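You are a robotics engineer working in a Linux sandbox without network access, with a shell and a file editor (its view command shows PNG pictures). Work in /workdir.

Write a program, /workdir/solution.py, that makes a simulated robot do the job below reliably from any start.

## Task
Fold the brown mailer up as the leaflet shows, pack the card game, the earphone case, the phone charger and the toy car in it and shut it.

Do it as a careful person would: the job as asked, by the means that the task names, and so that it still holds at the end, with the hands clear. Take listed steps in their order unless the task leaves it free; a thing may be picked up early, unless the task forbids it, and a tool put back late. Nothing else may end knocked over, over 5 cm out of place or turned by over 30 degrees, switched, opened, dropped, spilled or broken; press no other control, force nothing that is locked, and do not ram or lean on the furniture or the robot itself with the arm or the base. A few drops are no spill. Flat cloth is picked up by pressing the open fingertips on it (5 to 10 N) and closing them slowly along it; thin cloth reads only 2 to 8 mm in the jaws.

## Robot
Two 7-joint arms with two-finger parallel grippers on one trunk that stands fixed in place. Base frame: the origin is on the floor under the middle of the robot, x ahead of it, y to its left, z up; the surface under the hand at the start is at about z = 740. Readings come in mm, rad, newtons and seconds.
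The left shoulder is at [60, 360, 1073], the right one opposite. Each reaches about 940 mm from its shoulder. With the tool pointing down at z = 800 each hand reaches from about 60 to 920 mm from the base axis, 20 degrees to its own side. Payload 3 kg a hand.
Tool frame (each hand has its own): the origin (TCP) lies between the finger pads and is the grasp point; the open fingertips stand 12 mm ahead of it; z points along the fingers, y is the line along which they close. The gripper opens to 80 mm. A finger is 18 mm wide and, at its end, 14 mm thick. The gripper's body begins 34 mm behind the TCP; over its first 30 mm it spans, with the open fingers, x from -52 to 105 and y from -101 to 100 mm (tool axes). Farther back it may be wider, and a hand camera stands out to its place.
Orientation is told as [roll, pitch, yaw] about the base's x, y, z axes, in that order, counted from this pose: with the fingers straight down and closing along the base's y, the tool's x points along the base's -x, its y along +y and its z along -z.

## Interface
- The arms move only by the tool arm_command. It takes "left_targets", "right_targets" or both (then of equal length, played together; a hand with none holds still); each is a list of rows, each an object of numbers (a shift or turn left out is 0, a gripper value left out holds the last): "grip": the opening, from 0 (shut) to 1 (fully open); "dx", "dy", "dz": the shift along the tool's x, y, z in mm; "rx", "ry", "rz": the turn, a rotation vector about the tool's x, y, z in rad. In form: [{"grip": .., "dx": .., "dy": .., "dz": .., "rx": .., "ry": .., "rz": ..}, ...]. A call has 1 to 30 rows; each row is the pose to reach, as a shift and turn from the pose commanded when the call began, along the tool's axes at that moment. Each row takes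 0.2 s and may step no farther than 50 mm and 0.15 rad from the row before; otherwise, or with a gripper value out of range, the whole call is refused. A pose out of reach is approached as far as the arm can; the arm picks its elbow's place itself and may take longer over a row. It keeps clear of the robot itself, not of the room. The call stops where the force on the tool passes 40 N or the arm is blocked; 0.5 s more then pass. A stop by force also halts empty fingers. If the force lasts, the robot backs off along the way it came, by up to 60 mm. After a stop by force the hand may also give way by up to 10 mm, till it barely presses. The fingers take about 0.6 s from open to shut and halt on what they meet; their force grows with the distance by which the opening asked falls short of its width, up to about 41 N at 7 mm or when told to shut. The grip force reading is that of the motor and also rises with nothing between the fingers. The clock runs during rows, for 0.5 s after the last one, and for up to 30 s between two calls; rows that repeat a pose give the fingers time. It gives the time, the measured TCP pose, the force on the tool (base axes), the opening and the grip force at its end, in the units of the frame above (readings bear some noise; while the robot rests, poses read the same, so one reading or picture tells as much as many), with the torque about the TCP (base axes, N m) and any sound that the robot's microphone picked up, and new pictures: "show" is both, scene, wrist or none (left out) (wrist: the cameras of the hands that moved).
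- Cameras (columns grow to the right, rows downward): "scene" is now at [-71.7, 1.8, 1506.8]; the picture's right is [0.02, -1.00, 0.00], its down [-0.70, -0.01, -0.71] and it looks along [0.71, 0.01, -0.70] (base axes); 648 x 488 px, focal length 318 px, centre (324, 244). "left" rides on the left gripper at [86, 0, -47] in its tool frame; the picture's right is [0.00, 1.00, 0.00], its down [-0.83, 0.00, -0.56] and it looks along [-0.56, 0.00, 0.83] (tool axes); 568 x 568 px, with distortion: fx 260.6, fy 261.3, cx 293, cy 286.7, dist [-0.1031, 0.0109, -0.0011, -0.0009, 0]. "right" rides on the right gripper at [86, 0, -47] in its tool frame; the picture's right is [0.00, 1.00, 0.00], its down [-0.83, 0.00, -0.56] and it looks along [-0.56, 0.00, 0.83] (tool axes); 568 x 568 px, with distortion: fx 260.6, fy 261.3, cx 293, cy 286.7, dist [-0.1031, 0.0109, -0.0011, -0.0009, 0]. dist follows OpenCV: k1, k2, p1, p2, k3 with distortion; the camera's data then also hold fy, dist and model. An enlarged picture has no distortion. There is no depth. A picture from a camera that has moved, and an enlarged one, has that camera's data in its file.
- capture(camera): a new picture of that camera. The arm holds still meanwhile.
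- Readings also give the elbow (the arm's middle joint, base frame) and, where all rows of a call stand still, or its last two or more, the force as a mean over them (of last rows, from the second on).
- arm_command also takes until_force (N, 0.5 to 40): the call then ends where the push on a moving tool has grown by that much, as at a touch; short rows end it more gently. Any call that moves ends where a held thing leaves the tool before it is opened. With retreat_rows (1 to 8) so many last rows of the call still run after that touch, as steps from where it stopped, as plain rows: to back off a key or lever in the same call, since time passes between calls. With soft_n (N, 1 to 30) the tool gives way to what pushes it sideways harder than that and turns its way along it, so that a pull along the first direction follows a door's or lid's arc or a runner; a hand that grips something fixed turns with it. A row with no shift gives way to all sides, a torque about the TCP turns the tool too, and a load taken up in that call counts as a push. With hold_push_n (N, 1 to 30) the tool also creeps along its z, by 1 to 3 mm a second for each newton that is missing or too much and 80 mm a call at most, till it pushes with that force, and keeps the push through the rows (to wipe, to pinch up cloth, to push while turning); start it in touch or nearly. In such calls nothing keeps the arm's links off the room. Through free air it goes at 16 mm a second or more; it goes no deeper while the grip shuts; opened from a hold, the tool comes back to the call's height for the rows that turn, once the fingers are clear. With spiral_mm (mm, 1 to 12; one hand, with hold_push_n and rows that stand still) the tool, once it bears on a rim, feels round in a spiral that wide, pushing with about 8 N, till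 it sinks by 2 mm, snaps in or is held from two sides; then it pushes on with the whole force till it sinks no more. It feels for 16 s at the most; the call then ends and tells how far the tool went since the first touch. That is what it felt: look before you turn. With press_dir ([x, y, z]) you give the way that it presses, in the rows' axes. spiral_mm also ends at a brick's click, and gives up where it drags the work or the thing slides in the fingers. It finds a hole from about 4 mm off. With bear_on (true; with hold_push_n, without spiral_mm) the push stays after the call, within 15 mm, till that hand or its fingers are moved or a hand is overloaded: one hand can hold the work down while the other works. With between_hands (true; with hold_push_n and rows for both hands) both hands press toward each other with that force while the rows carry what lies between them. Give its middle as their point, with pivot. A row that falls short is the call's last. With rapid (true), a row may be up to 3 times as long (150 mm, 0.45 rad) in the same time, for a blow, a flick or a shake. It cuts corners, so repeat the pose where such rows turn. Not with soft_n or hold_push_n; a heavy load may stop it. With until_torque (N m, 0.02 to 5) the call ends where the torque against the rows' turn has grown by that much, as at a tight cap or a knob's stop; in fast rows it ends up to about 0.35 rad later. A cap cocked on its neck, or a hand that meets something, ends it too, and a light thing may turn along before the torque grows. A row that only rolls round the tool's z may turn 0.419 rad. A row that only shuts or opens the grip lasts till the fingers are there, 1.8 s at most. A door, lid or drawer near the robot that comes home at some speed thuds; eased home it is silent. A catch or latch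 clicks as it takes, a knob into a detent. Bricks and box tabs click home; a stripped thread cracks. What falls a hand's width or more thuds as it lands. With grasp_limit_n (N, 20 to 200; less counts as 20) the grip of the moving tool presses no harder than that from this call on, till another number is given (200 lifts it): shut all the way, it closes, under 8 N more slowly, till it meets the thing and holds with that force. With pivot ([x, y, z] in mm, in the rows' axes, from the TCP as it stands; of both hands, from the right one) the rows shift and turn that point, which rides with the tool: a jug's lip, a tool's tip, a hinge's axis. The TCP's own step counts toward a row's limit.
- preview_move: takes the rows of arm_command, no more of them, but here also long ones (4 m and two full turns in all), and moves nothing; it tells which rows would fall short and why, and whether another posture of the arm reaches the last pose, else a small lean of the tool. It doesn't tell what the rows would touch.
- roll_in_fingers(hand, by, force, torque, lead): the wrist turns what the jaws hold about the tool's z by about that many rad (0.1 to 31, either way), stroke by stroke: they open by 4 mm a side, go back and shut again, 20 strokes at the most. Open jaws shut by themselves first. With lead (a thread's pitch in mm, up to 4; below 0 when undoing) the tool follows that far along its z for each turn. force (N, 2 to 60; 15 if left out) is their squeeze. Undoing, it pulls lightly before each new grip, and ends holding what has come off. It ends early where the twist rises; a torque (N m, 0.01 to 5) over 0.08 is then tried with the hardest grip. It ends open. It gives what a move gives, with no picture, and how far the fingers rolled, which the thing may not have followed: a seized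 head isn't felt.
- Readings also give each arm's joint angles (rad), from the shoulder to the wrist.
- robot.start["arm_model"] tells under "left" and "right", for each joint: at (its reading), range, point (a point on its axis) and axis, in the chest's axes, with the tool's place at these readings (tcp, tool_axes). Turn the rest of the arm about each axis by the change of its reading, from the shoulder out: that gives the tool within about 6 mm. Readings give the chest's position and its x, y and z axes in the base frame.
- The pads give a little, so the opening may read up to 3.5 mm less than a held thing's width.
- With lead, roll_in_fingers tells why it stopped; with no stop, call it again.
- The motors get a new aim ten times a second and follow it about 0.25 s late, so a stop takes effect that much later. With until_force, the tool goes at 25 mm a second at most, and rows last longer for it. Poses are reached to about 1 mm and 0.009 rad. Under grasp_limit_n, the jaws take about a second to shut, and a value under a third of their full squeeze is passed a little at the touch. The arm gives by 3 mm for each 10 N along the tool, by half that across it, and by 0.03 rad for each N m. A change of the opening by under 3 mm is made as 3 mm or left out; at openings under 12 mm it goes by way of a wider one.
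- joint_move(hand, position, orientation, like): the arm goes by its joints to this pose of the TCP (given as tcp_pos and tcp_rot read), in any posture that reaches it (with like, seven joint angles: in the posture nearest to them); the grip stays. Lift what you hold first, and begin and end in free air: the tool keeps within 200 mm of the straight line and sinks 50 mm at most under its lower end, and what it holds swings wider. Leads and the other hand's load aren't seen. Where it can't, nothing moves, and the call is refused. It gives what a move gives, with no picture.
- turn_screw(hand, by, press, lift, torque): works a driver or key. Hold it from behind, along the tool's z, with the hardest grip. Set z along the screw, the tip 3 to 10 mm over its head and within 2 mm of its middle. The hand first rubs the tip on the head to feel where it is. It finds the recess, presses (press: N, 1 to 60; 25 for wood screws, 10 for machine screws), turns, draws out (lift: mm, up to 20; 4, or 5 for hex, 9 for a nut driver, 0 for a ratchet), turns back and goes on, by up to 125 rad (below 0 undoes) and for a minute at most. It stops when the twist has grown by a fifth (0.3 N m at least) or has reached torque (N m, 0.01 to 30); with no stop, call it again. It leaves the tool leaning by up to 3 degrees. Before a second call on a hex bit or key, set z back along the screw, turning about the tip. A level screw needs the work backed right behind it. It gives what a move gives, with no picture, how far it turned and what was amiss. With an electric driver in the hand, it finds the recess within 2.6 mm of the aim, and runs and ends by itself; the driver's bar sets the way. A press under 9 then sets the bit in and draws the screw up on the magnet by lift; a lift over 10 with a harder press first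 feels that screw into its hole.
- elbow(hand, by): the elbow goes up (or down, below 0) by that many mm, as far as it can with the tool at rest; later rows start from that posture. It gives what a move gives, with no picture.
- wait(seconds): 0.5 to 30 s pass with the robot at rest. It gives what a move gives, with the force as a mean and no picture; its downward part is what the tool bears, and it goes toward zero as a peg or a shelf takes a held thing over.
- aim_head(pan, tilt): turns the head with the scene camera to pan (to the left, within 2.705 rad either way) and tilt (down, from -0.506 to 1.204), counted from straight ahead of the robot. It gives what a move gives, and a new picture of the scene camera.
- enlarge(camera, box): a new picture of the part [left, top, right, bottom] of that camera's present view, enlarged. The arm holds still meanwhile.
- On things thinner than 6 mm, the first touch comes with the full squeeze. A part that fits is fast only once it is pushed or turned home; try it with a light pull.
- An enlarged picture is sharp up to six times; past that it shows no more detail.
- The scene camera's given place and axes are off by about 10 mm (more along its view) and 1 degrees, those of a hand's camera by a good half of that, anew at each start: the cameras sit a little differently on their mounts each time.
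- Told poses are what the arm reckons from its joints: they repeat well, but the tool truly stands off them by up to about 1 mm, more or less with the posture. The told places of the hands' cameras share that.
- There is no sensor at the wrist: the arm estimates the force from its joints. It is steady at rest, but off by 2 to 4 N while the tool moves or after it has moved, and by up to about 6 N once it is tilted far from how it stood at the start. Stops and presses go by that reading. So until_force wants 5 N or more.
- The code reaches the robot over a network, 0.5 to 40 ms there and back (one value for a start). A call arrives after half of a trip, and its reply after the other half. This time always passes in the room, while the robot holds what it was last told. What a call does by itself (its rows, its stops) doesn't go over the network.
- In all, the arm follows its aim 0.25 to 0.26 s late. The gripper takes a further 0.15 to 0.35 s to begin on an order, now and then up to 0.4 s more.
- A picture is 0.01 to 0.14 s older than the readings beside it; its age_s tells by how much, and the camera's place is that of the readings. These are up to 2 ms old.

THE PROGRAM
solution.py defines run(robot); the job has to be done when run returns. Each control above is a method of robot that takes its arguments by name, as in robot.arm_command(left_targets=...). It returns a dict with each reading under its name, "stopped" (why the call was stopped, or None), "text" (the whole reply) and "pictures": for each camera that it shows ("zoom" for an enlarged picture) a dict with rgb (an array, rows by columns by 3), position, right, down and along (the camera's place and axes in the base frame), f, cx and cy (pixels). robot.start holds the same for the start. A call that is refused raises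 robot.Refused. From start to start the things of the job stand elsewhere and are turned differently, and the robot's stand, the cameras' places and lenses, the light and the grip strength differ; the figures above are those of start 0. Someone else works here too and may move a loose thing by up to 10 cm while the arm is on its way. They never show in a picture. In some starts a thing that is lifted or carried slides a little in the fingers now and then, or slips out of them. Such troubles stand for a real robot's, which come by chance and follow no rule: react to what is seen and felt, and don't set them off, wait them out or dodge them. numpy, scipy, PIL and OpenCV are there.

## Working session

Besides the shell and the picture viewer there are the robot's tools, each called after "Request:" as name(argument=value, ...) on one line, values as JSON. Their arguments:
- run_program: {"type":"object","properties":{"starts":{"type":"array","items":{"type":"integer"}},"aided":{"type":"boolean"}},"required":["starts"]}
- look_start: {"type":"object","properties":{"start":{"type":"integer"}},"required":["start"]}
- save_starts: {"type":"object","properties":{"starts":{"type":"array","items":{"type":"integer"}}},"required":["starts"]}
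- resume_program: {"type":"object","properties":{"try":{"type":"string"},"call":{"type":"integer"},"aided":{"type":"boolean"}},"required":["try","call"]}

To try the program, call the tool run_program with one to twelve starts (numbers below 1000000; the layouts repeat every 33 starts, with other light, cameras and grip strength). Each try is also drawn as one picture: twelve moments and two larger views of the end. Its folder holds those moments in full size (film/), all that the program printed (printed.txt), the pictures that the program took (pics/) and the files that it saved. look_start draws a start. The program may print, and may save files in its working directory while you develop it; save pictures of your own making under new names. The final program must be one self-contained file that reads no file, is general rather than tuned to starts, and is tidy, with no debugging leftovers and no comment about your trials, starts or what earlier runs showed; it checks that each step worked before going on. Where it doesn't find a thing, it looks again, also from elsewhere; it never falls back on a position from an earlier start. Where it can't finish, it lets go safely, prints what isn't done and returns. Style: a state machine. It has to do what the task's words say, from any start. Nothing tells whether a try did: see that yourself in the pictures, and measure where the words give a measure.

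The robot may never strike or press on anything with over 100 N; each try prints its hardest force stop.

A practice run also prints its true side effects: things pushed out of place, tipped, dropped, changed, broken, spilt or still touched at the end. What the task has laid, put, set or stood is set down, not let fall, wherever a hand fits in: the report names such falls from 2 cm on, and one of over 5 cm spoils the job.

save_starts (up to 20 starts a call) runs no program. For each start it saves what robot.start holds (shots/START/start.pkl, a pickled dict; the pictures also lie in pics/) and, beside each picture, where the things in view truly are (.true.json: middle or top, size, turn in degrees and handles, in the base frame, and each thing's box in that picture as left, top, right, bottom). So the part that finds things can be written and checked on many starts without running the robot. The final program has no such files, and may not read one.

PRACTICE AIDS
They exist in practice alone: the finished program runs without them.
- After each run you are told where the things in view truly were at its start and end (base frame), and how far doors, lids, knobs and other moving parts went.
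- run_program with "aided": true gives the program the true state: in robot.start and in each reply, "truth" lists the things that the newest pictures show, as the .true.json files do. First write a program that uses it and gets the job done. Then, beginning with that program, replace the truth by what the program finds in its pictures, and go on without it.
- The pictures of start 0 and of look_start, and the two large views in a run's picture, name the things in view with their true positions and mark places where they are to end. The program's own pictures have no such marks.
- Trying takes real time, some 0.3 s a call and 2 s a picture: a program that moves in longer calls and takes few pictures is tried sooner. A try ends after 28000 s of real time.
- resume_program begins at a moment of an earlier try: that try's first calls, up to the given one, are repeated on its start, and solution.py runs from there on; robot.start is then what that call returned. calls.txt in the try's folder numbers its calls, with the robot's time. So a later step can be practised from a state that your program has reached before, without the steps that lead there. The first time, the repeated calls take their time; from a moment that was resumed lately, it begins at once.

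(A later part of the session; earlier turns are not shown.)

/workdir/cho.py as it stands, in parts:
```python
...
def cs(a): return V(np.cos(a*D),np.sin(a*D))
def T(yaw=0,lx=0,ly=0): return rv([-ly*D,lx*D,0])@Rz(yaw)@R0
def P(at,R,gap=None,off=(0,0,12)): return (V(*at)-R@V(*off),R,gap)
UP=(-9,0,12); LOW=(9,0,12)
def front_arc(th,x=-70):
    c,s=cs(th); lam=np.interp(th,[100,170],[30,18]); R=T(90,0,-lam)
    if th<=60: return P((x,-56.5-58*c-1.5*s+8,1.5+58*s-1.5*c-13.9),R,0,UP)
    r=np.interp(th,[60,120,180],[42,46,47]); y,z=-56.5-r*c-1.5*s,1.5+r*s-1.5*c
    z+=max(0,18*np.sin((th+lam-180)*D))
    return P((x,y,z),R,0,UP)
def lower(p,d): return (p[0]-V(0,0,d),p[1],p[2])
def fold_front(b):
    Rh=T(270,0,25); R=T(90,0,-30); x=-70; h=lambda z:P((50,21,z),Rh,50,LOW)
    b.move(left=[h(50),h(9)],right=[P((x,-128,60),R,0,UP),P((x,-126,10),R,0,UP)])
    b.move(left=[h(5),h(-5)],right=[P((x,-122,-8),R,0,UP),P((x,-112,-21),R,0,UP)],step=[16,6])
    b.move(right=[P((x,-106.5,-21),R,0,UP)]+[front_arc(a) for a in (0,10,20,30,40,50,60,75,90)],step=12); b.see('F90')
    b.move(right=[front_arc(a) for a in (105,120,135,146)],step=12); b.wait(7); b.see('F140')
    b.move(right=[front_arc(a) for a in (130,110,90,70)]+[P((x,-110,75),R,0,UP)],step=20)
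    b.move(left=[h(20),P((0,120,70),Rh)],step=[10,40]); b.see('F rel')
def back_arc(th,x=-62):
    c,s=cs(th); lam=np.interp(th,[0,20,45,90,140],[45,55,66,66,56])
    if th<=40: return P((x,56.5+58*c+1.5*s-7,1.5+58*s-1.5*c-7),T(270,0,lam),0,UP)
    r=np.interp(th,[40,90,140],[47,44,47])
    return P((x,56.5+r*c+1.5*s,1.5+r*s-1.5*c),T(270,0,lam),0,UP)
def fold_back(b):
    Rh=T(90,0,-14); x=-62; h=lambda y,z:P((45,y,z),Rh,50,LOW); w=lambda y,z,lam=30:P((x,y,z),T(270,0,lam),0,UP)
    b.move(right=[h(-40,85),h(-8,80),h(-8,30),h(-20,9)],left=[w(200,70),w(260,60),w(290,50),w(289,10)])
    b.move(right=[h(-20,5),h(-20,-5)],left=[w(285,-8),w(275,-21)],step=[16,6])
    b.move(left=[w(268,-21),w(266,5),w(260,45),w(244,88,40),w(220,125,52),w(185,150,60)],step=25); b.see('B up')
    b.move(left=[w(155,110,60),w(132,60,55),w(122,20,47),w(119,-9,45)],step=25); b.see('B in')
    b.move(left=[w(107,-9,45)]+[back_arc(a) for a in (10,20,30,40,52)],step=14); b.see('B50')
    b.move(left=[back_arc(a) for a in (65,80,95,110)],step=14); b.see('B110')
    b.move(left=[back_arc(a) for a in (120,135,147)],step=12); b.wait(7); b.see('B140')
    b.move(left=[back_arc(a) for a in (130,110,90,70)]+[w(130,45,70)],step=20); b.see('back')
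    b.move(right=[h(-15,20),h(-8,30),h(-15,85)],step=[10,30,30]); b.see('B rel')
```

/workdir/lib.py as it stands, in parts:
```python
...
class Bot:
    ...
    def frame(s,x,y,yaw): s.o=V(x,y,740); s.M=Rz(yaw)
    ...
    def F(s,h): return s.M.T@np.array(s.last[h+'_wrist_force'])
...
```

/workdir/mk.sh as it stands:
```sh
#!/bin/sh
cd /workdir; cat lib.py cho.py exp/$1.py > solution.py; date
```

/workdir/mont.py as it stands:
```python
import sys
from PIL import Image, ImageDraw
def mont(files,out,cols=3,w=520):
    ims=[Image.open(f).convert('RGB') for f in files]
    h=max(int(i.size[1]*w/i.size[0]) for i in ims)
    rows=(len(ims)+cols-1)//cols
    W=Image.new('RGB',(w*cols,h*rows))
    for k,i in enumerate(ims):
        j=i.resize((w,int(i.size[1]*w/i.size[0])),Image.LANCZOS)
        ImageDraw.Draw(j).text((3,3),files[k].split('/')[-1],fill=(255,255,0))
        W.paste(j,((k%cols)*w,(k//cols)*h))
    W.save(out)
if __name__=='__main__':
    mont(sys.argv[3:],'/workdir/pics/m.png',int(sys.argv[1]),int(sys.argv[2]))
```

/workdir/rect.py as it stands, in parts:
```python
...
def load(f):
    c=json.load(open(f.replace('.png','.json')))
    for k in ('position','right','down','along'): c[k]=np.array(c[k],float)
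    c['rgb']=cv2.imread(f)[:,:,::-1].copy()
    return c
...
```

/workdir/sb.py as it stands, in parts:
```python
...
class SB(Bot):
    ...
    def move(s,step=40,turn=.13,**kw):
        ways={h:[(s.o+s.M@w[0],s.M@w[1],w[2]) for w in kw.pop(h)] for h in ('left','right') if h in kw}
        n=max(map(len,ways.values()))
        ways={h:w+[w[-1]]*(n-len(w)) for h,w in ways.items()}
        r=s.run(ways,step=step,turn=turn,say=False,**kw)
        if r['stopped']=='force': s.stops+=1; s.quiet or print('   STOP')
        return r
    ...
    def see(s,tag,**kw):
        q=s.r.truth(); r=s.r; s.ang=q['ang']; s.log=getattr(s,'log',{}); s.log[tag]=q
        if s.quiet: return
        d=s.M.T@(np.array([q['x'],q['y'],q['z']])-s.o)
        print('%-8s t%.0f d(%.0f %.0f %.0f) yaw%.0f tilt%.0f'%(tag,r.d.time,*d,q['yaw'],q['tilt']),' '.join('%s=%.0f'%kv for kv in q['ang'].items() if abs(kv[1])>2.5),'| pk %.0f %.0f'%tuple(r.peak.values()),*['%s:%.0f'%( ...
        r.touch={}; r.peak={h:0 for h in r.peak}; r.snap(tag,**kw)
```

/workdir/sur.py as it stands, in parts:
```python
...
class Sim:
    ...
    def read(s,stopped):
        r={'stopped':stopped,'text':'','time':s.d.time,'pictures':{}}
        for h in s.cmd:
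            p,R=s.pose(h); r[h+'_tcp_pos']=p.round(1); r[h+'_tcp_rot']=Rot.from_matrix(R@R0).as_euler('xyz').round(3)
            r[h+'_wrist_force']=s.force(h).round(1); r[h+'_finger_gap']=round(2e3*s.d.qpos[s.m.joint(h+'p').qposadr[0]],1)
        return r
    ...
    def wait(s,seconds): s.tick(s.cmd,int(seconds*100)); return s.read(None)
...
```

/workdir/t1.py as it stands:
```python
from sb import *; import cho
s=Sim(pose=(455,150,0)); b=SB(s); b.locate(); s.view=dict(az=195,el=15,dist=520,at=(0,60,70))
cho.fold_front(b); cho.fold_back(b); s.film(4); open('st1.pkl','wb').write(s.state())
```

Request:
resume_program(try="runs/024_start3", call=11, aided=true)

```text
start 3: the program ran to its end; ended at 50 s after 25 calls; force stops 1, the hardest at 40 N; side effects: parcel is still touched; parcel back is still touched; picture: runs/026_start3/film.png
truly, at the start (base frame, mm): brown mailer middle [608.0, 56.0, 741.0], turned 3.0 degrees; card game middle [704.0, -373.0, 753.0], turned -151.0 degrees; brown mailer inside top [608.0, 60.0, 743.0], turned 3.0 degrees; earphone case middle [769.0, -326.0, 755.0], turned -60.0 degrees; phone charger middle [717.0, -245.0, 755.0], turned -66.0 degrees; toy car middle [646.0, -288.0, 754.0], turned -50.0 degrees; brown mailer back wall middle [603.0, 142.0, 741.0], turned to -0.0 degrees (shut 90.0, open 0.0); brown mailer lid middle [598.0, 225.0, 741.0], turned to -0.0 degrees (shut 90.0, open 0.0); brown mailer left back ear middle [488.0, 133.0, 741.0], turned to 0.0 degrees (shut 90.0, open 0.0); brown mailer right back ear middle [718.0, 147.0, 741.0], turned to 0.0 degrees (shut 90.0, open 0.0); brown mailer left outer wall middle [486.0, 49.0, 741.0], turned to -0.0 degrees (shut 90.0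, open 0.0); brown mailer right outer wall middle [730.0, 64.0, 741.0], turned to -0.0 degrees (shut 90.0, open 0.0); brown mailer front wall middle [613.0, -29.0, 741.0], turned to 0.0 degrees (shut 90.0, open 0.0); brown mailer left lid wing middle [495.0, 220.0, 741.0], turned to 0.0 degrees (shut 90.0, open 0.0); brown mailer right lid wing middle [701.0, 233.0, 741.0], turned to 0.0 degrees (shut 90.0, open 0.0); brown mailer left wall top middle [453.0, 47.0, 741.0], turned to -0.0 degrees (shut 90.0, open 0.0)
truly, at the end (base frame, mm): brown mailer middle [458.0, 146.0, 741.0], turned 4.0 degrees; card game middle [704.0, -373.0, 753.0], turned -151.0 degrees; brown mailer inside top [457.0, 150.0, 743.0], turned 4.0 degrees; earphone case middle [769.0, -326.0, 755.0], turned -60.0 degrees; phone charger middle [717.0, -245.0, 755.0], turned -66.0 degrees; toy car middle [646.0, -288.0, 754.0], turned -50.0 degrees; brown mailer left back ear middle [340.0, 180.0, 766.0], turned to -1.3 degrees (shut 90.0, open 0.0); brown mailer front wall middle [462.0, 86.0, 770.0], turned to 82.4 degrees (shut 90.0, open 0.0); brown mailer back wall middle [455.0, 188.0, 767.0], turned to 119.5 degrees (shut 90.0, open 0.0); brown mailer right outer wall middle [580.0, 155.0, 742.0], turned to 0.0 degrees (shut 90.0, open 0.0); brown mailer left lid wing middle [353.0, 165.0, 848.0], turned to 0.0 degrees (shut 90.0, open 0.0); brown mailer right front ear middle [577.0, 94.0, 769.0], turned to -0.6 degrees (shut 90.0, open 0.0); brown mailer left outer wall middle [336.0, 137.0, 741.0], turned to -0.3 degrees (shut 90.0, open 0.0); brown mailer right back ear middle [569.0, 197.0, 766.0], turned to -1.3 degrees (shut 90.0, open 0.0); brown mailer lid middle [456.0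, 173.0, 847.0], turned to -28.7 degrees (shut 90.0, open 0.0); brown mailer left wall top middle [303.0, 134.0, 741.0], turned to -0.0 degrees (shut 90.0, open 0.0)
truly, parts that move: brown mailer back wall turns from 90 (shut) to 0 (open) degrees: -0 at the start, -0 to 119.9 on the way, 119.5 at the end; brown mailer lid turns from 90 (shut) to 0 (open) degrees: -0 at the start, -28.7 to 37.4 on the way, -28.7 at the end; brown mailer left back ear turns from 90 (shut) to 0 (open) degrees: 0 at the start, -1.3 to 0 on the way, -1.3 at the end; brown mailer right back ear turns from 90 (shut) to 0 (open) degrees: 0 at the start, -1.3 to 0 on the way, -1.3 at the end; brown mailer left outer wall turns from 90 (shut) to 0 (open) degrees: -0 at the start, -0.3 to -0 on the way, -0.3 at the end; brown mailer right outer wall turns from 90 (shut) to 0 (open) degrees: -0 at the start, -0 to 0.1 on the way, 0 at the end; brown mailer front wall turns from 90 (shut) to 0 (open) degrees: 0 at the start, 0 to 140.5 on the way, 82.4 at the end; brown mailer left lid wing turns from 90 (shut) to 0 (open) degrees: 0 at the start, 0 to 0 on the way, 0 at the end
F90 t=22 l[51. 14.  6.] F[-3.  1. 25.] g50 r[-69. -67.  42.] F[-1. -4. -0.] g0
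  TRUTH  ([453.0, 150.0, 741.0], 0.0, 0) Lo=-0 Lt=-0 Ro=0 Rt=-0 Ri=0 F=86 B=0 LFe=0 RFe=0 RBe=0
F140 t=31 l[51. 14.  6.] F[-3.  2. 25.] g50 r[-69. -29.  28.] F[-3. -6.  5.] g0
  TRUTH  ([453.0, 151.0, 741.0], 0.0, 0) Lo=-0 Lt=-0 Li=-0 Ro=-0 Rt=-0 F=140 B=0 LFe=-12 RFe=-12 RBe=0
F rel t=36 l[  1. 120.  70.] F[ 2. -2.  1.] g50 r[ -69. -118.   71.] F[-0.  0. -0.] g0
  TRUTH  ([453.0, 150.0, 742.0], 0.0, 0) Lo=-0 F=83 B=0 lid=-0 tuck=0 LFe=-1 LBe=0 RBe=0 Lw=0 Rw=0
  TRUTH locate ([453.0, 150.0, 742.0], 0.0, 0) Lo=-0 F=83 B=0 lid=-0 tuck=0 LFe=-1 LBe=0 RBe=0 Lw=0 Rw=0
B up t=43 l[-62. 189. 143.] F[2. 2. 2.] g0 r[ 46. -11.   5.] F[-3. -4. 18.] g50
  TRUTH  ([454.0, 151.0, 741.0], 0.0, 0) Ro=0 Rt=-0 Ri=0 F=83 B=40 lid=14 tuck=4 RFe=-1 RBe=0 Lw=0
B in t=46 l[-63. 126. -15.] F[1. 2. 2.] g0 r[ 46. -12.   5.] F[-2. -4. 17.] g50
  TRUTH  ([454.0, 151.0, 741.0], 0.0, 0) Ro=0 Rt=-0 Ri=0 F=82 B=26 lid=37 RFe=-1 LBe=0 RBe=0 Lw=0
   TXT ['the left forearm leant on something, up to 6 N']
B50 t=47 l[-61.  91.  29.] F[2. 5. 0.] g0 r[ 46. -12.   5.] F[-3. -5. 18.] g50
  TRUTH  ([454.0, 150.0, 741.0], 0.0, 0) Lo=-0 Ro=0 Rt=-0 F=82 B=51 lid=23 RFe=-1 LBe=0 RBe=0 Lw=0
B110 t=49 l[-61.  49.  37.] F[1. 8. 4.] g0 r[ 46. -12.   5.] F[-3. -3. 17.] g50
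  TRUTH  ([454.0, 150.0, 741.0], 0.0, 0) Lo=-0 Ro=0 Rt=-0 F=82 B=107 lid=3 RFe=-1 LBe=0 RBe=0 Lw=0
   TXT ['stops so far: 1, the hardest at 40 N', 'stopped in row 3 (left hand): the force on the tool passed its limit at 40 N (the readings are from after the stop); the commanded pose is now the measured one']
STOP t=50 l[-60.  34.  33.] F[-0.  3.  7.] g0 r[ 48. -13.   6.] F[0. 1. 1.] g50
  TRUTH  ([458.0, 146.0, 741.0], 4.0, 0) Lo=-0 Lt=-0 Ro=0 F=82 B=120 lid=-29 RFe=-1 LBe=-1 RBe=-1 Lw=0
halted
```

```bash
cd /workdir; ls runs/026_start3/pics; python mont.py 3 520 $(ls runs/026_start3/pics/*zoom.png | tail -6)
```

```text
015_zoom.json
015_zoom.png
021_scene.json
021_scene.png
022_zoom.json
022_zoom.png
026_zoom.json
026_zoom.png
029_zoom.json
029_zoom.png
030_zoom.json
030_zoom.png
035_zoom.json
035_zoom.png
038_zoom.json
038_zoom.png
040_zoom.json
040_zoom.png
042_zoom.json
042_zoom.png
044_zoom.json
044_zoom.png
```

View /workdir/pics/m.png

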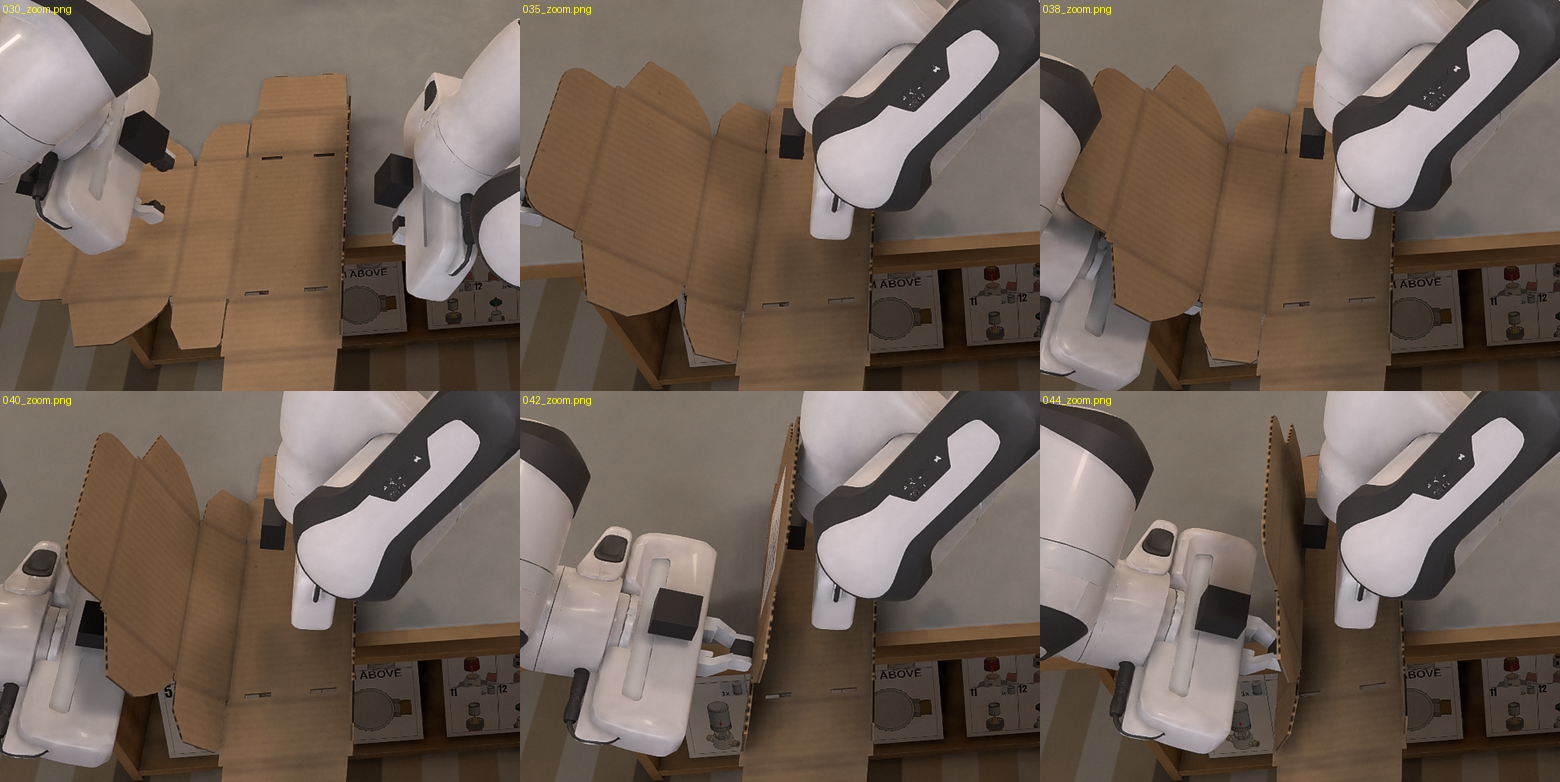

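View /workdir/runs/026_start3/film.png

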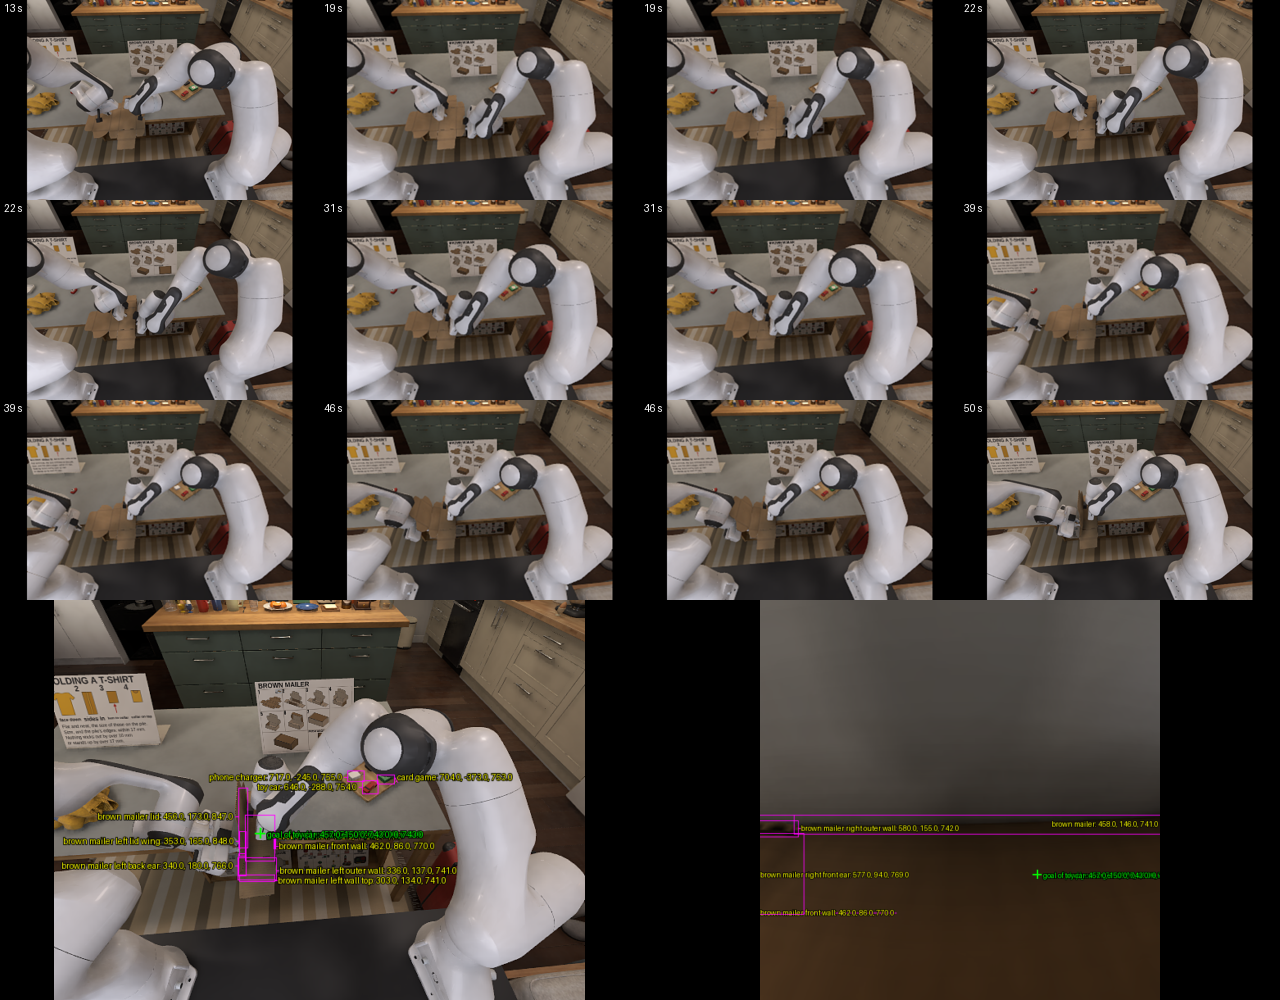

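```bash
cd /workdir; tail -8 runs/026_start3/calls.txt | cut -c1-150; cat > exp/e17.py <<'E'
def main(b,robot):
    b.frame(453,150,0)
    h=lambda lam,y=-20:P((45,y,-5),T(90,0,-lam),50,LOW)
    b.p['right'],b.R['right']=b.o+h(14)[0],h(14)[1]
    for a in (116,121,126,130,134):
        b.move(left=[back_arc(a)],step=5); b.see(a)
        if np.linalg.norm(b.F('left'))>18: break
    b.move(left=[back_arc(115)],step=8)
    b.move(right=[h(28)],turn=.08); b.see('lean')
    for a in (125,132,138,143,148):
        b.move(left=[back_arc(a)],step=5); b.see(a)
        if np.linalg.norm(b.F('left'))>22: break
    b.wait(7)
    b.move(left=[back_arc(a) for a in (130,110,90,70)]+[P((-62,130,45),T(270,0,60),0,UP)],step=20); b.see('back')
E
./mk.sh e17
```

```text
29 45.5 s arm_command
30 45.6 s enlarge
31 47.3 s arm_command
32 47.3 s enlarge
33 48.7 s arm_command
34 48.7 s enlarge
35 50.0 s arm_command
36 50.1 s enlarge
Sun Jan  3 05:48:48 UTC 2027
```

Request:
resume_program(try="runs/026_start3", call=33, aided=true)

```text
start 3: the program ran to its end; ended at 66 s after 19 calls; force stops 0; side effects: parcel is still touched; picture: runs/027_start3/film.png
truly, at the start (base frame, mm): brown mailer middle [608.0, 56.0, 741.0], turned 3.0 degrees; card game middle [704.0, -373.0, 753.0], turned -151.0 degrees; brown mailer inside top [608.0, 60.0, 743.0], turned 3.0 degrees; earphone case middle [769.0, -326.0, 755.0], turned -60.0 degrees; phone charger middle [717.0, -245.0, 755.0], turned -66.0 degrees; toy car middle [646.0, -288.0, 754.0], turned -50.0 degrees; brown mailer back wall middle [603.0, 142.0, 741.0], turned to -0.0 degrees (shut 90.0, open 0.0); brown mailer lid middle [598.0, 225.0, 741.0], turned to -0.0 degrees (shut 90.0, open 0.0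); brown mailer left back ear middle [488.0, 133.0, 741.0], turned to 0.0 degrees (shut 90.0, open 0.0); brown mailer right back ear middle [718.0, 147.0, 741.0], turned to 0.0 degrees (shut 90.0, open 0.0); brown mailer left outer wall middle [486.0, 49.0, 741.0], turned to -0.0 degrees (shut 90.0, open 0.0); brown mailer right outer wall middle [730.0, 64.0, 741.0], turned to -0.0 degrees (shut 90.0, open 0.0); brown mailer front wall middle [613.0, -29.0, 741.0], turned to 0.0 degrees (shut 90.0, open 0.0); brown mailer left lid wing middle [495.0, 220.0, 741.0], turned to 0.0 degrees (shut 90.0, open 0.0); brown mailer right lid wing middle [701.0, 233.0, 741.0], turned to 0.0 degrees (shut 90.0, open 0.0); brown mailer left wall top middle [453.0, 47.0, 741.0], turned to -0.0 degrees (shut 90.0, open 0.0)
truly, at the end (base frame, mm): brown mailer middle [455.0, 149.0, 741.0], turned 2.0 degrees; card game middle [704.0, -373.0, 753.0], turned -151.0 degrees; brown mailer inside top [455.0, 153.0, 743.0], turned 2.0 degrees; earphone case middle [769.0, -326.0, 755.0], turned -60.0 degrees; phone charger middle [717.0, -245.0, 755.0], turned -66.0 degrees; toy car middle [646.0, -288.0, 754.0], turned -50.0 degrees; brown mailer front wall middle [457.0, 88.0, 770.0], turned to 80.8 degrees (shut 90.0, open 0.0); brown mailer right outer wall middle [577.0, 154.0, 742.0], turned to 0.1 degrees (shut 90.0, open 0.0); brown mailer right front ear middle [572.0, 93.0, 769.0], turned to -0.6 degrees (shut 90.0, open 0.0); brown mailer back wall middle [452.0, 212.0, 770.0], turned to 75.5 degrees (shut 90.0, open 0.0); brown mailer left back ear middle [337.0, 207.0, 768.0], turned to 0.0 degrees (shut 90.0, open 0.0); brown mailer left lid wing middle [348.0, 231.0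, 851.0], turned to 0.0 degrees (shut 90.0, open 0.0); brown mailer lid middle [451.0, 235.0, 851.0], turned to -1.5 degrees (shut 90.0, open 0.0); brown mailer right back ear middle [567.0, 217.0, 768.0], turned to -0.0 degrees (shut 90.0, open 0.0); brown mailer right wall top middle [609.0, 155.0, 742.0], turned to -0.0 degrees (shut 90.0, open 0.0); brown mailer right inner wall middle [641.0, 157.0, 742.0], turned to 0.0 degrees (shut 90.0, open 0.0)
truly, parts that move: brown mailer back wall turns from 90 (shut) to 0 (open) degrees: -0 at the start, -0 to 133.3 on the way, 75.5 at the end; brown mailer lid turns from 90 (shut) to 0 (open) degrees: -0 at the start, -28.3 to 37.4 on the way, -1.5 at the end; brown mailer left back ear turns from 90 (shut) to 0 (open) degrees: 0 at the start, 0 to 0 on the way, 0 at the end; brown mailer right back ear turns from 90 (shut) to 0 (open) degrees: 0 at the start, 0 to 0 on the way, -0 at the end; brown mailer left outer wall turns from 90 (shut) to 0 (open) degrees: -0 at the start, -0.3 to -0 on the way, -0.3 at the end; brown mailer right outer wall turns from 90 (shut) to 0 (open) degrees: -0 at the start, -0 to 0.1 on the way, 0.1 at the end; brown mailer front wall turns from 90 (shut) to 0 (open) degrees: 0 at the start, 0 to 140.5 on the way, 80.8 at the end; brown mailer left lid wing turns from 90 (shut) to 0 (open) degrees: 0 at the start, 0 to 0 on the way, 0 at the end
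116 t=50 l[-61.  43.  36.] F[1. 8. 5.] g0 r[ 46. -12.   5.] F[-3. -3. 17.] g50
  TRUTH  ([454.0, 150.0, 741.0], 1.0, 0) Lo=-0 Ro=0 Rt=-0 F=82 B=114 lid=-9 RFe=-1 LBe=0 RBe=0 Lw=0
121 t=50 l[-61.  40.  35.] F[ 1. 11.  9.] g0 r[ 46. -12.   5.] F[-3. -6. 18.] g50
  TRUTH  ([454.0, 149.0, 741.0], 1.0, 0) Lo=-0 Ro=0 Rt=-0 F=82 B=117 lid=-15 RFe=-1 LBe=0 RBe=0 Lw=0
126 t=51 l[-61.  37.  34.] F[ 0. 13. 14.] g0 r[ 47. -12.   5.] F[-2. -5. 16.] g50
  TRUTH  ([454.0, 149.0, 741.0], 1.0, 0) Lo=-0 Ro=0 Rt=-0 F=82 B=120 lid=-25 RFe=-1 LBe=0 RBe=0 Lw=0
lean t=54 l[-62.  41.  36.] F[1. 4. 4.] g0 r[ 47. -12.   7.] F[-2. -3. 14.] g50
  TRUTH  ([454.0, 149.0, 741.0], 2.0, 0) Lo=-0 Ro=0 F=82 B=115 lid=-3 RFe=-1 LBe=0 RBe=0 Lw=0 Rw=0
125 t=54 l[-62.  36.  33.] F[2. 7. 8.] g0 r[ 47. -12.   7.] F[-2. -4. 14.] g50
  TRUTH  ([454.0, 149.0, 741.0], 2.0, 0) Lo=-0 Ro=0 F=82 B=123 lid=-5 RFe=-1 LBe=0 RBe=0 Lw=0 Rw=0
132 t=56 l[-62.  33.  31.] F[-0. 14. 13.] g0 r[ 47. -12.   7.] F[-2. -5. 14.] g50
  TRUTH  ([454.0, 149.0, 741.0], 2.0, 0) Lo=-0 Ro=0 F=82 B=128 lid=-17 RFe=-1 LBe=0 RBe=0 Lw=0 Rw=0
138 t=56 l[-62.  31.  29.] F[ 1. 15. 19.] g0 r[ 47. -12.   7.] F[-2. -4. 14.] g50
  TRUTH  ([454.0, 149.0, 741.0], 2.0, 0) Lo=-0 Ro=0 F=82 B=133 lid=-28 RFe=-1 LBe=0 RBe=0 Lw=0 Rw=0
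back t=66 l[-62. 133.  37.] F[2. 1. 3.] g0 r[ 47. -13.   7.] F[ 0. -3. 13.] g50
  TRUTH  ([455.0, 149.0, 741.0], 2.0, 0) Ro=0 Rt=-0 Ri=0 F=81 B=76 lid=-2 RFe=-1 LBe=0 RBe=-0 Lw=0
```

```bash
cd /workdir
python - <<'E'
import pickle,json,numpy as np
s=pickle.load(open('shots/3/start.pkl','rb'))
print([k for k in s])
print(json.dumps(s['arm_model'],default=lambda a:np.round(a,3).tolist()))
for i in range(20):
    T={}
    for c in ('scene','left','right'):
        for t in json.load(open(f'shots/{i}/pics/000_{c}.true.json'))['things']: T[t['name']]=t
    m=T['brown mailer']; tr=[t for n,t in T.items() if 'tray' in n]
    s=pickle.load(open(f'shots/{i}/start.pkl','rb'))
    print(i,m['centre'][:2],m['yaw'],[(t['centre'][:2],t['yaw']) for t in tr],[T[n]['centre'][:2] for n in ('card game','earphone case','phone charger','toy car') if n in T])
E
cat top.py | head -30; cat rect.py
```

```text
['stopped', 'text', 'time', 'left_tcp_pos', 'left_tcp_rot', 'left_wrist_force', 'left_torque', 'left_finger_gap', 'left_grasp_force', 'left_joint angles', 'left_elbow', 'right_tcp_pos', 'right_tcp_rot', 'right_wrist_force', 'right_torque', 'right_finger_gap', 'right_grasp_force', 'right_joint angles', 'right_elbow', 'chest position', 'chest axes', 'head pan, tilt', 'pictures', 'arm_model']
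{"left": {"at": [0.34278, 0.15499, 0.0843, 1.90485, -0.01484, 1.0828, 0.43371], "range": [[-2.86234, 2.86234], [-1.72788, 1.72788], [-2.86234, 2.86234], [0.10472, 3.03687], [-2.86234, 2.86234], [-0.57596, 3.12414], [-3.64774, 2.07694]], "point": [[60.0, 360.0, 0.0], [60.0, 360.0, 0.0], [105.9, 343.6, 312.2], [180.1, 309.8, 299.5], [523.6, 152.4, 192.2], [523.6, 152.4, 192.2], [603.4, 115.5, 85.2]], "axis": [[0.0, 0.0, -1.0], [0.3361, 0.9418, 0.0], [-0.1454, 0.0519, -0.988], [0.4132, 0.9105, -0.013], [-0.8016, 0.3705, 0.4692], [0.4196, 0.9077, 0.0001], [0.0003, -0.0002, 1.0]], "slides": [false, false, false, false, false, false, false], "tcp": [603.4, 115.5, -14.8], "tool_axes": [[-1.0, -0.0008, 0.0003], [-0.0008, 1.0, 0.0002], [-0.0003, 0.0002, -1.0]]}, "right": {"at": [-0.07278, -0.23161, -0.00017, 2.42618, 0.0, 0.94702, -0.0733], "range": [[-2.86234, 2.86234], [-1.72788, 1.72788], [-2.86234, 2.86234], [0.10472, 3.03687], [-2.86234, 2.86234], [-0.57596, 3.12414], [-3.64774, 2.07694]], "point": [[60.0, -360.0, 0.0], [60.0, -360.0, 0.0], [-12.4, -354.7, 307.6], [67.7, -360.6, 326.5], [426.7, -386.8, 169.2], [426.7, -386.8, 169.2], [514.4, -393.2, 62.2]], "axis": [[0.0, 0.0, 1.0], [0.0727, 0.9974, 0.0], [-0.229, 0.0167, 0.9733], [0.0729, 0.9973, 0.0], [0.8096, -0.0591, -0.584], [0.0729, 0.9973, 0.0001], [0.0002, 0.0001, -1.0]], "slides": [false, false, false, false, false, false, false], "tcp": [514.5, -393.2, -37.8], "tool_axes": [[-1.0, -0.0003, -0.0002], [-0.0003, 1.0, 0.0001], [0.0002, 0.0001, -1.0]]}}
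0 [711.0, 263.0] 32.0 [([691.0, -215.0], -29.0)] [[751.0, -189.0], [680.0, -152.0], [630.0, -234.0], [701.0, -278.0]]
1 [601.0, 210.0] -100.0 [([653.0, -154.0], 118.0)] [[588.0, -143.0], [627.0, -212.0], [714.0, -170.0], [678.0, -95.0]]
2 [654.0, 127.0] -40.0 [] [[646.0, -159.0], [591.0, -218.0], [657.0, -288.0], [718.0, -231.0]]
3 [608.0, 56.0] 3.0 [] [[704.0, -373.0], [769.0, -326.0], [717.0, -245.0], [646.0, -288.0]]
4 [656.0, 186.0] 12.0 [([707.0, -167.0], 136.0)] [[642.0, -177.0], [701.0, -231.0], [770.0, -164.0], [713.0, -103.0]]
5 [606.0, 231.0] -96.0 [([639.0, -106.0], -93.0)] [[690.0, -148.0], [691.0, -68.0], [595.0, -61.0], [588.0, -144.0]]
6 [687.0, 45.0] 35.0 [] [[777.0, -242.0], [715.0, -190.0], [649.0, -260.0], [709.0, -318.0]]
7 [697.0, 344.0] -26.0 [([793.0, 27.0], 76.0)] [[753.0, 79.0], [735.0, 1.0], [827.0, -27.0], [852.0, 53.0]]
8 [651.0, 183.0] 38.0 [([655.0, -140.0], -131.0)] [[668.0, -205.0], [719.0, -143.0], [649.0, -77.0], [591.0, -137.0]]
9 [640.0, 240.0] -19.0 [([747.0, -95.0], 81.0)] [[703.0, -47.0], [691.0, -126.0], [786.0, -146.0], [803.0, -64.0]]
10 [678.0, 263.0] 11.0 [([671.0, -3.0], 155.0)] [[612.0, -33.0], [686.0, -65.0], [729.0, 20.0], [655.0, 59.0]]
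11 [615.0, 218.0] -11.0 [] [[726.0, -168.0], [668.0, -222.0], [729.0, -296.0], [794.0, -244.0]]
12 [547.0, 221.0] -98.0 [] [[591.0, -89.0], [604.0, -168.0], [699.0, -158.0], [692.0, -75.0]]
13 [619.0, 233.0] -99.0 [([627.0, -129.0], 134.0)] [[562.0, -136.0], [619.0, -193.0], [690.0, -128.0], [635.0, -66.0]]
14 [544.0, 226.0] -76.0 [([611.0, -187.0], -37.0)] [[674.0, -169.0], [609.0, -123.0], [548.0, -198.0], [613.0, -251.0]]
15 [569.0, 243.0] -57.0 [([596.0, -167.0], -5.0)] [[640.0, -118.0], [561.0, -114.0], [549.0, -209.0], [632.0, -220.0]]
16 [562.0, 345.0] -93.0 [([648.0, -4.0], 19.0)] [[669.0, 58.0], [594.0, 30.0], [621.0, -62.0], [701.0, -39.0]]
17 [599.0, 222.0] -44.0 [] [[701.0, -237.0], [780.0, -222.0], [767.0, -126.0], [684.0, -136.0]]
18 [639.0, 239.0] -70.0 [] [[708.0, -209.0], [772.0, -162.0], [720.0, -81.0], [649.0, -125.0]]
19 [589.0, 134.0] 39.0 [([604.0, -227.0], -10.0)] [[652.0, -182.0], [572.0, -171.0], [553.0, -265.0], [635.0, -283.0]]
import numpy as np,cv2,json
from rect import *
W=np.zeros((4*300,5*360,3),np.uint8); k=.3
for s in range(20):
    c=load(f'shots/{s}/pics/000_scene.png')
    im=np.ascontiguousarray(rect(c,(0,0),-90,(-700,480),(250,1230),k,741))
    P=lambda x,y:(int((700-y)*k),int((1230-x)*k))
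    for x in range(400,1200,200): cv2.line(im,P(x,700),P(x,660),(255,255,0))
    cv2.line(im,P(250,0),P(300,0),(255,255,0))
    cv2.circle(im,P(60,-360),int(790*k),(0,255,255),1); cv2.circle(im,P(60,360),int(790*k),(255,0,255),1)
    cv2.putText(im,str(s),(2,12),0,.5,(255,255,0))
    W[(s//5)*300:(s//5)*300+im.shape[0],(s%5)*360:(s%5)*360+im.shape[1]]=im
    th={}
    for cam in ('left','right','scene'):
        for t in json.load(open(f'shots/{s}/pics/000_{cam}.true.json'))['things']: th[t['name']]=t
    print(s,[(n[:10],th[n]['centre'][:2],th[n].get('yaw')) for n in th if not n.startswith('brown mailer ') and n not in('card game','earphone case','phone charger','toy car')], np.mean([th[n]['centre'][:2] for n in ('card game','earphone case','phone charger','toy car') if n in th],0).round())
cv2.imwrite('pics/m.png',W[:,:,::-1])
import json,numpy as np,cv2
def load(f):
    c=json.load(open(f.replace('.png','.json')))
    for k in ('position','right','down','along'): c[k]=np.array(c[k],float)
    c['rgb']=cv2.imread(f)[:,:,::-1].copy()
    return c
def project(c,P):
    d=np.asarray(P,float)-c['position']; z=d@c['along']; x=d@c['right']/z; y=d@c['down']/z
    if c.get('dist') is not None:
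        k1,k2,p1,p2,k3=c['dist']; r2=x*x+y*y; k=1+k1*r2+k2*r2*r2+k3*r2**3
        x,y=x*k+2*p1*x*y+p2*(r2+2*x*x), y*k+p1*(r2+2*y*y)+2*p2*x*y
    return np.stack([c['cx']+c['f']*x,c['cy']+c.get('fy',c['f'])*y],-1)
def rect(c,o,yaw,xr,yr,s,z):
    xs=np.arange(xr[0],xr[1],1/s); ys=np.arange(yr[1],yr[0],-1/s)
    X,Y=np.meshgrid(xs,ys); a=np.radians(yaw)
    P=np.stack([o[0]+X*np.cos(a)-Y*np.sin(a),o[1]+X*np.sin(a)+Y*np.cos(a),np.full_like(X,z)],-1)
    uv=(project(c,P)-0.5).astype(np.float32)
    return cv2.remap(c['rgb'],uv[...,0],uv[...,1],cv2.INTER_CUBIC)
if __name__=='__main__':
    out=None
    for n in (2,3,4,5,6):
        c=load(f'runs/003_start0/pics/00{n}_zoom.png')
        im=rect(c,(711,263),32,(-240,240),(-140,300),3,742)
        if out is None: out=im
        else:
            m=cv2.erode((im.sum(2)>0).astype(np.uint8),np.ones((9,9)))>0; out[m]=im[m]
    for x in range(-240,240,20):
        cv2.line(out,((x+240)*3,0),((x+240)*3,10),(255,255,0)); cv2.putText(out,str(x),((x+240)*3-10,22),0,.35,(255,255,0))
    for y in range(-140,300,20):
        cv2.line(out,(0,(300-y)*3),(10,(300-y)*3),(255,255,0)); cv2.putText(out,str(y),(12,(300-y)*3+4),0,.35,(255,255,0))
    cv2.imwrite('pics/m.png',out[:,:,::-1])
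```

```bash
cd /workdir; python top.py >/dev/null
```

```text
(no output)
```

View /workdir/pics/m.png

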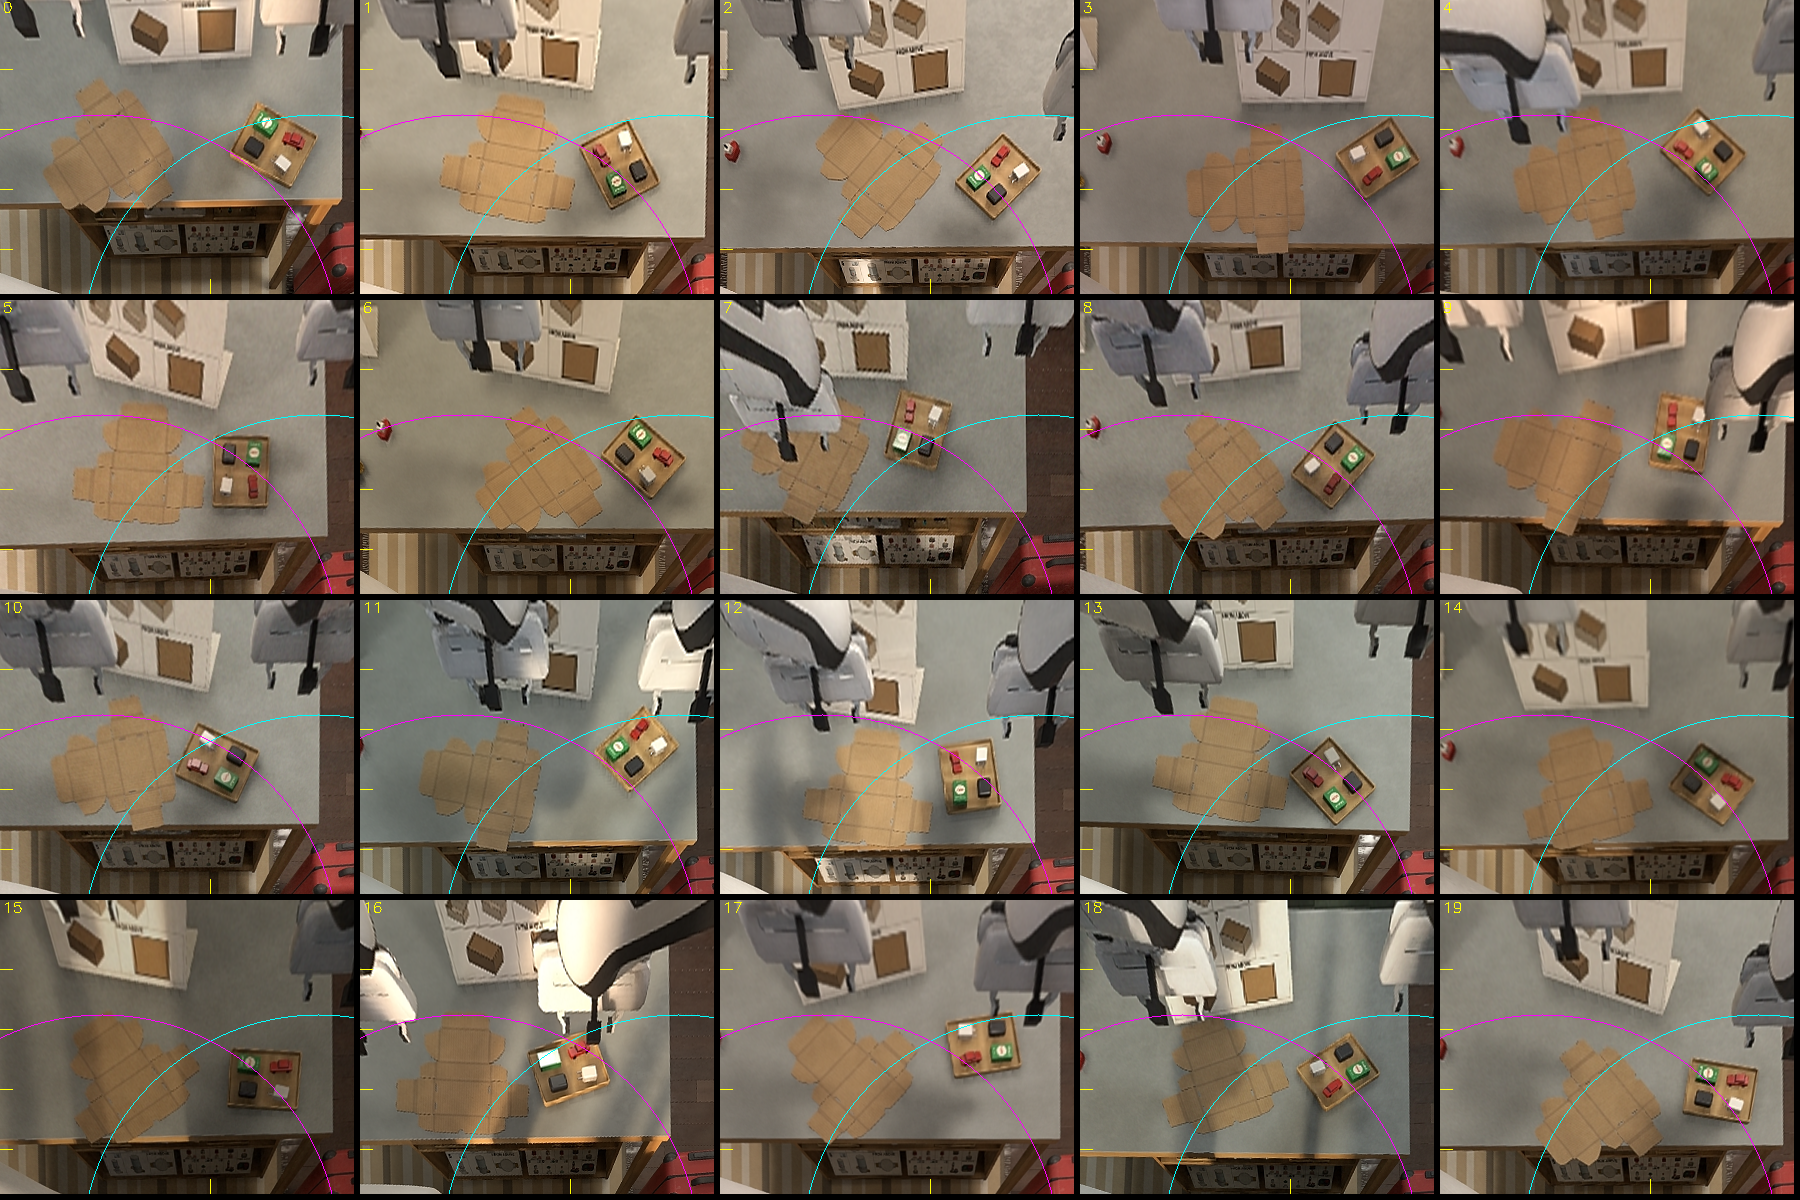

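```bash
cd /workdir; python - <<'E'
s=open('cho.py').read()
a=s.index("def lower")
s=s[:a]+'''def fold_front(b):
    Rh=T(270,0,25); R=T(90,0,-30); x=-70; h=lambda z:P((50,21,z),Rh,50,LOW)
    b.move(left=[h(50),h(9)],right=[P((x,-128,60),R,0,UP),P((x,-126,10),R,0,UP)])
    b.move(left=[h(5),h(-5)],right=[P((x,-122,-8),R,0,UP),P((x,-112,-21),R,0,UP)],step=[16,6])
    b.move(right=[P((x,-106.5,-21),R,0,UP)]+[front_arc(a) for a in (0,10,20,30,40,50,60,75,90,105,120,135,148,158)],step=12); b.wait(6); b.see('F150')
    b.move(right=[front_arc(a) for a in (140,120,100,80)]+[P((x,-110,75),R,0,UP)],step=20)
    b.move(left=[h(20),P((0,120,70),Rh)],step=[10,40]); b.see('F rel')
def back_arc(th,x=-62,lam=None):
    c,s=cs(th); lam=lam or np.interp(th,[0,20,45,90],[45,55,62,55])
    if th<=40: return P((x,56.5+58*c+1.5*s-7,1.5+58*s-1.5*c-7),T(270,0,lam),0,UP)
    r=np.interp(th,[40,90,150],[47,45,47])
    return P((x,56.5+r*c+1.5*s,1.5+r*s-1.5*c),T(270,0,lam),0,UP)
def fold_back(b):
    Rh=T(90,0,-24); x=-62; h=lambda y,z:P((45,y,z),Rh,50,LOW); w=lambda y,z,lam=30,x=x:P((x,y,z),T(270,0,lam),0,UP)
    b.move(right=[h(-40,85),h(5,80),h(-5,30),h(-18,9)],left=[w(200,70),w(260,60),w(290,50),w(289,10)])
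    b.move(right=[h(-18,5),h(-18,-6)],left=[w(285,-8),w(275,-21)],step=[16,6])
    b.move(left=[w(268,-21),w(266,5),w(260,45),w(244,88,40),w(220,125,52),w(185,150,60),w(155,110,60),w(132,60,58),w(120,20,52),w(116,-5,48)],step=25); b.see('B in')
    b.move(left=[w(107,-5,48)]+[back_arc(a) for a in (10,20,30,40,52,65,80,95,110,120)],step=14); b.see('B120')
    b.move(left=[back_arc(a,lam=50) for a in (100,80,62)]+[w(100,40,38),w(100,40,38,10)],step=25)
    k=lambda y,z:P((10,y,z),T(90,0,-22),0,UP)
    b.move(right=[h(-15,12),h(5,40),h(5,80),k(-75,80),k(-76,50),k(-66,14),k(-60.5,9)],step=[10,30,30,40,30,30,10]); b.see('stop')
    b.move(left=[back_arc(a,10,38) for a in (55,70,85,100,115,130,142,152,160)],step=12); b.see('B150')
    b.move(right=[k(-72,20),k(-80,70),k(-40,75),k(-12,75)],step=20); b.wait(3); b.see('lid')
    b.move(right=[k(-80,85)],left=[back_arc(155,10,38)]); b.move(left=[back_arc(a,10,38) for a in (140,120,100,80)]+[w(110,40,38,10),w(190,50,38,10)],step=20); b.see('B rel')
'''
open('cho.py','w').write(s)
E
time python t1.py
```

```text
F150     t15 d(-2 5 1) yaw-2 tilt0 F=142 LFe=-5 RFe=-3 Rt=3 | pk 23 20 L.pilot>R.pilot:0 R.pilot>L.pilot:0
F rel    t19 d(-1 5 1) yaw-2 tilt0 F=81 LFe=-5 RFe=-3 Rt=3 | pk 22 24 R.pilot>L.pilot:0
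   STOP
B in     t26 d(-1 5 1) yaw-2 tilt0 F=81 lid=73 tuck=8 LFe=-5 RFe=-3 Rt=3 | pk 54 27
   STOP
B120     t27 d(-1 5 1) yaw-2 tilt0 F=81 lid=74 tuck=8 LFe=-5 RFe=-3 Rt=3 | pk 44 25
stop     t33 d(5 -33 1) yaw-0 tilt0 F=82 B=8 lid=72 tuck=-8 LFe=-5 RFe=-3 Rt=3 | pk 39 34 R.box>tuck:4 L.box>lid:1 R.cam>F:1 R.palm>F:19
   STOP
B150     t34 d(4 -33 1) yaw-0 tilt0 F=82 B=8 lid=72 tuck=-8 LFe=-5 RFe=-3 Rt=3 | pk 0 43 L.box>lid:0 R.palm>F:22
lid      t39 d(4 -34 1) yaw-0 tilt0 F=74 B=8 lid=72 tuck=-8 LFe=-5 RFe=-3 Rt=3 | pk 0 37 R.palm>F:20 L.box>lid:0
B rel    t43 d(5 -118 1) yaw-0 tilt0 F=74 B=3 lid=67 tuck=-8 LFe=-5 RFe=-3 Rt=3 | pk 1 0 L.box>lid:1
real	0m23.107s
user	0m22.754s
sys	0m0.166s
```

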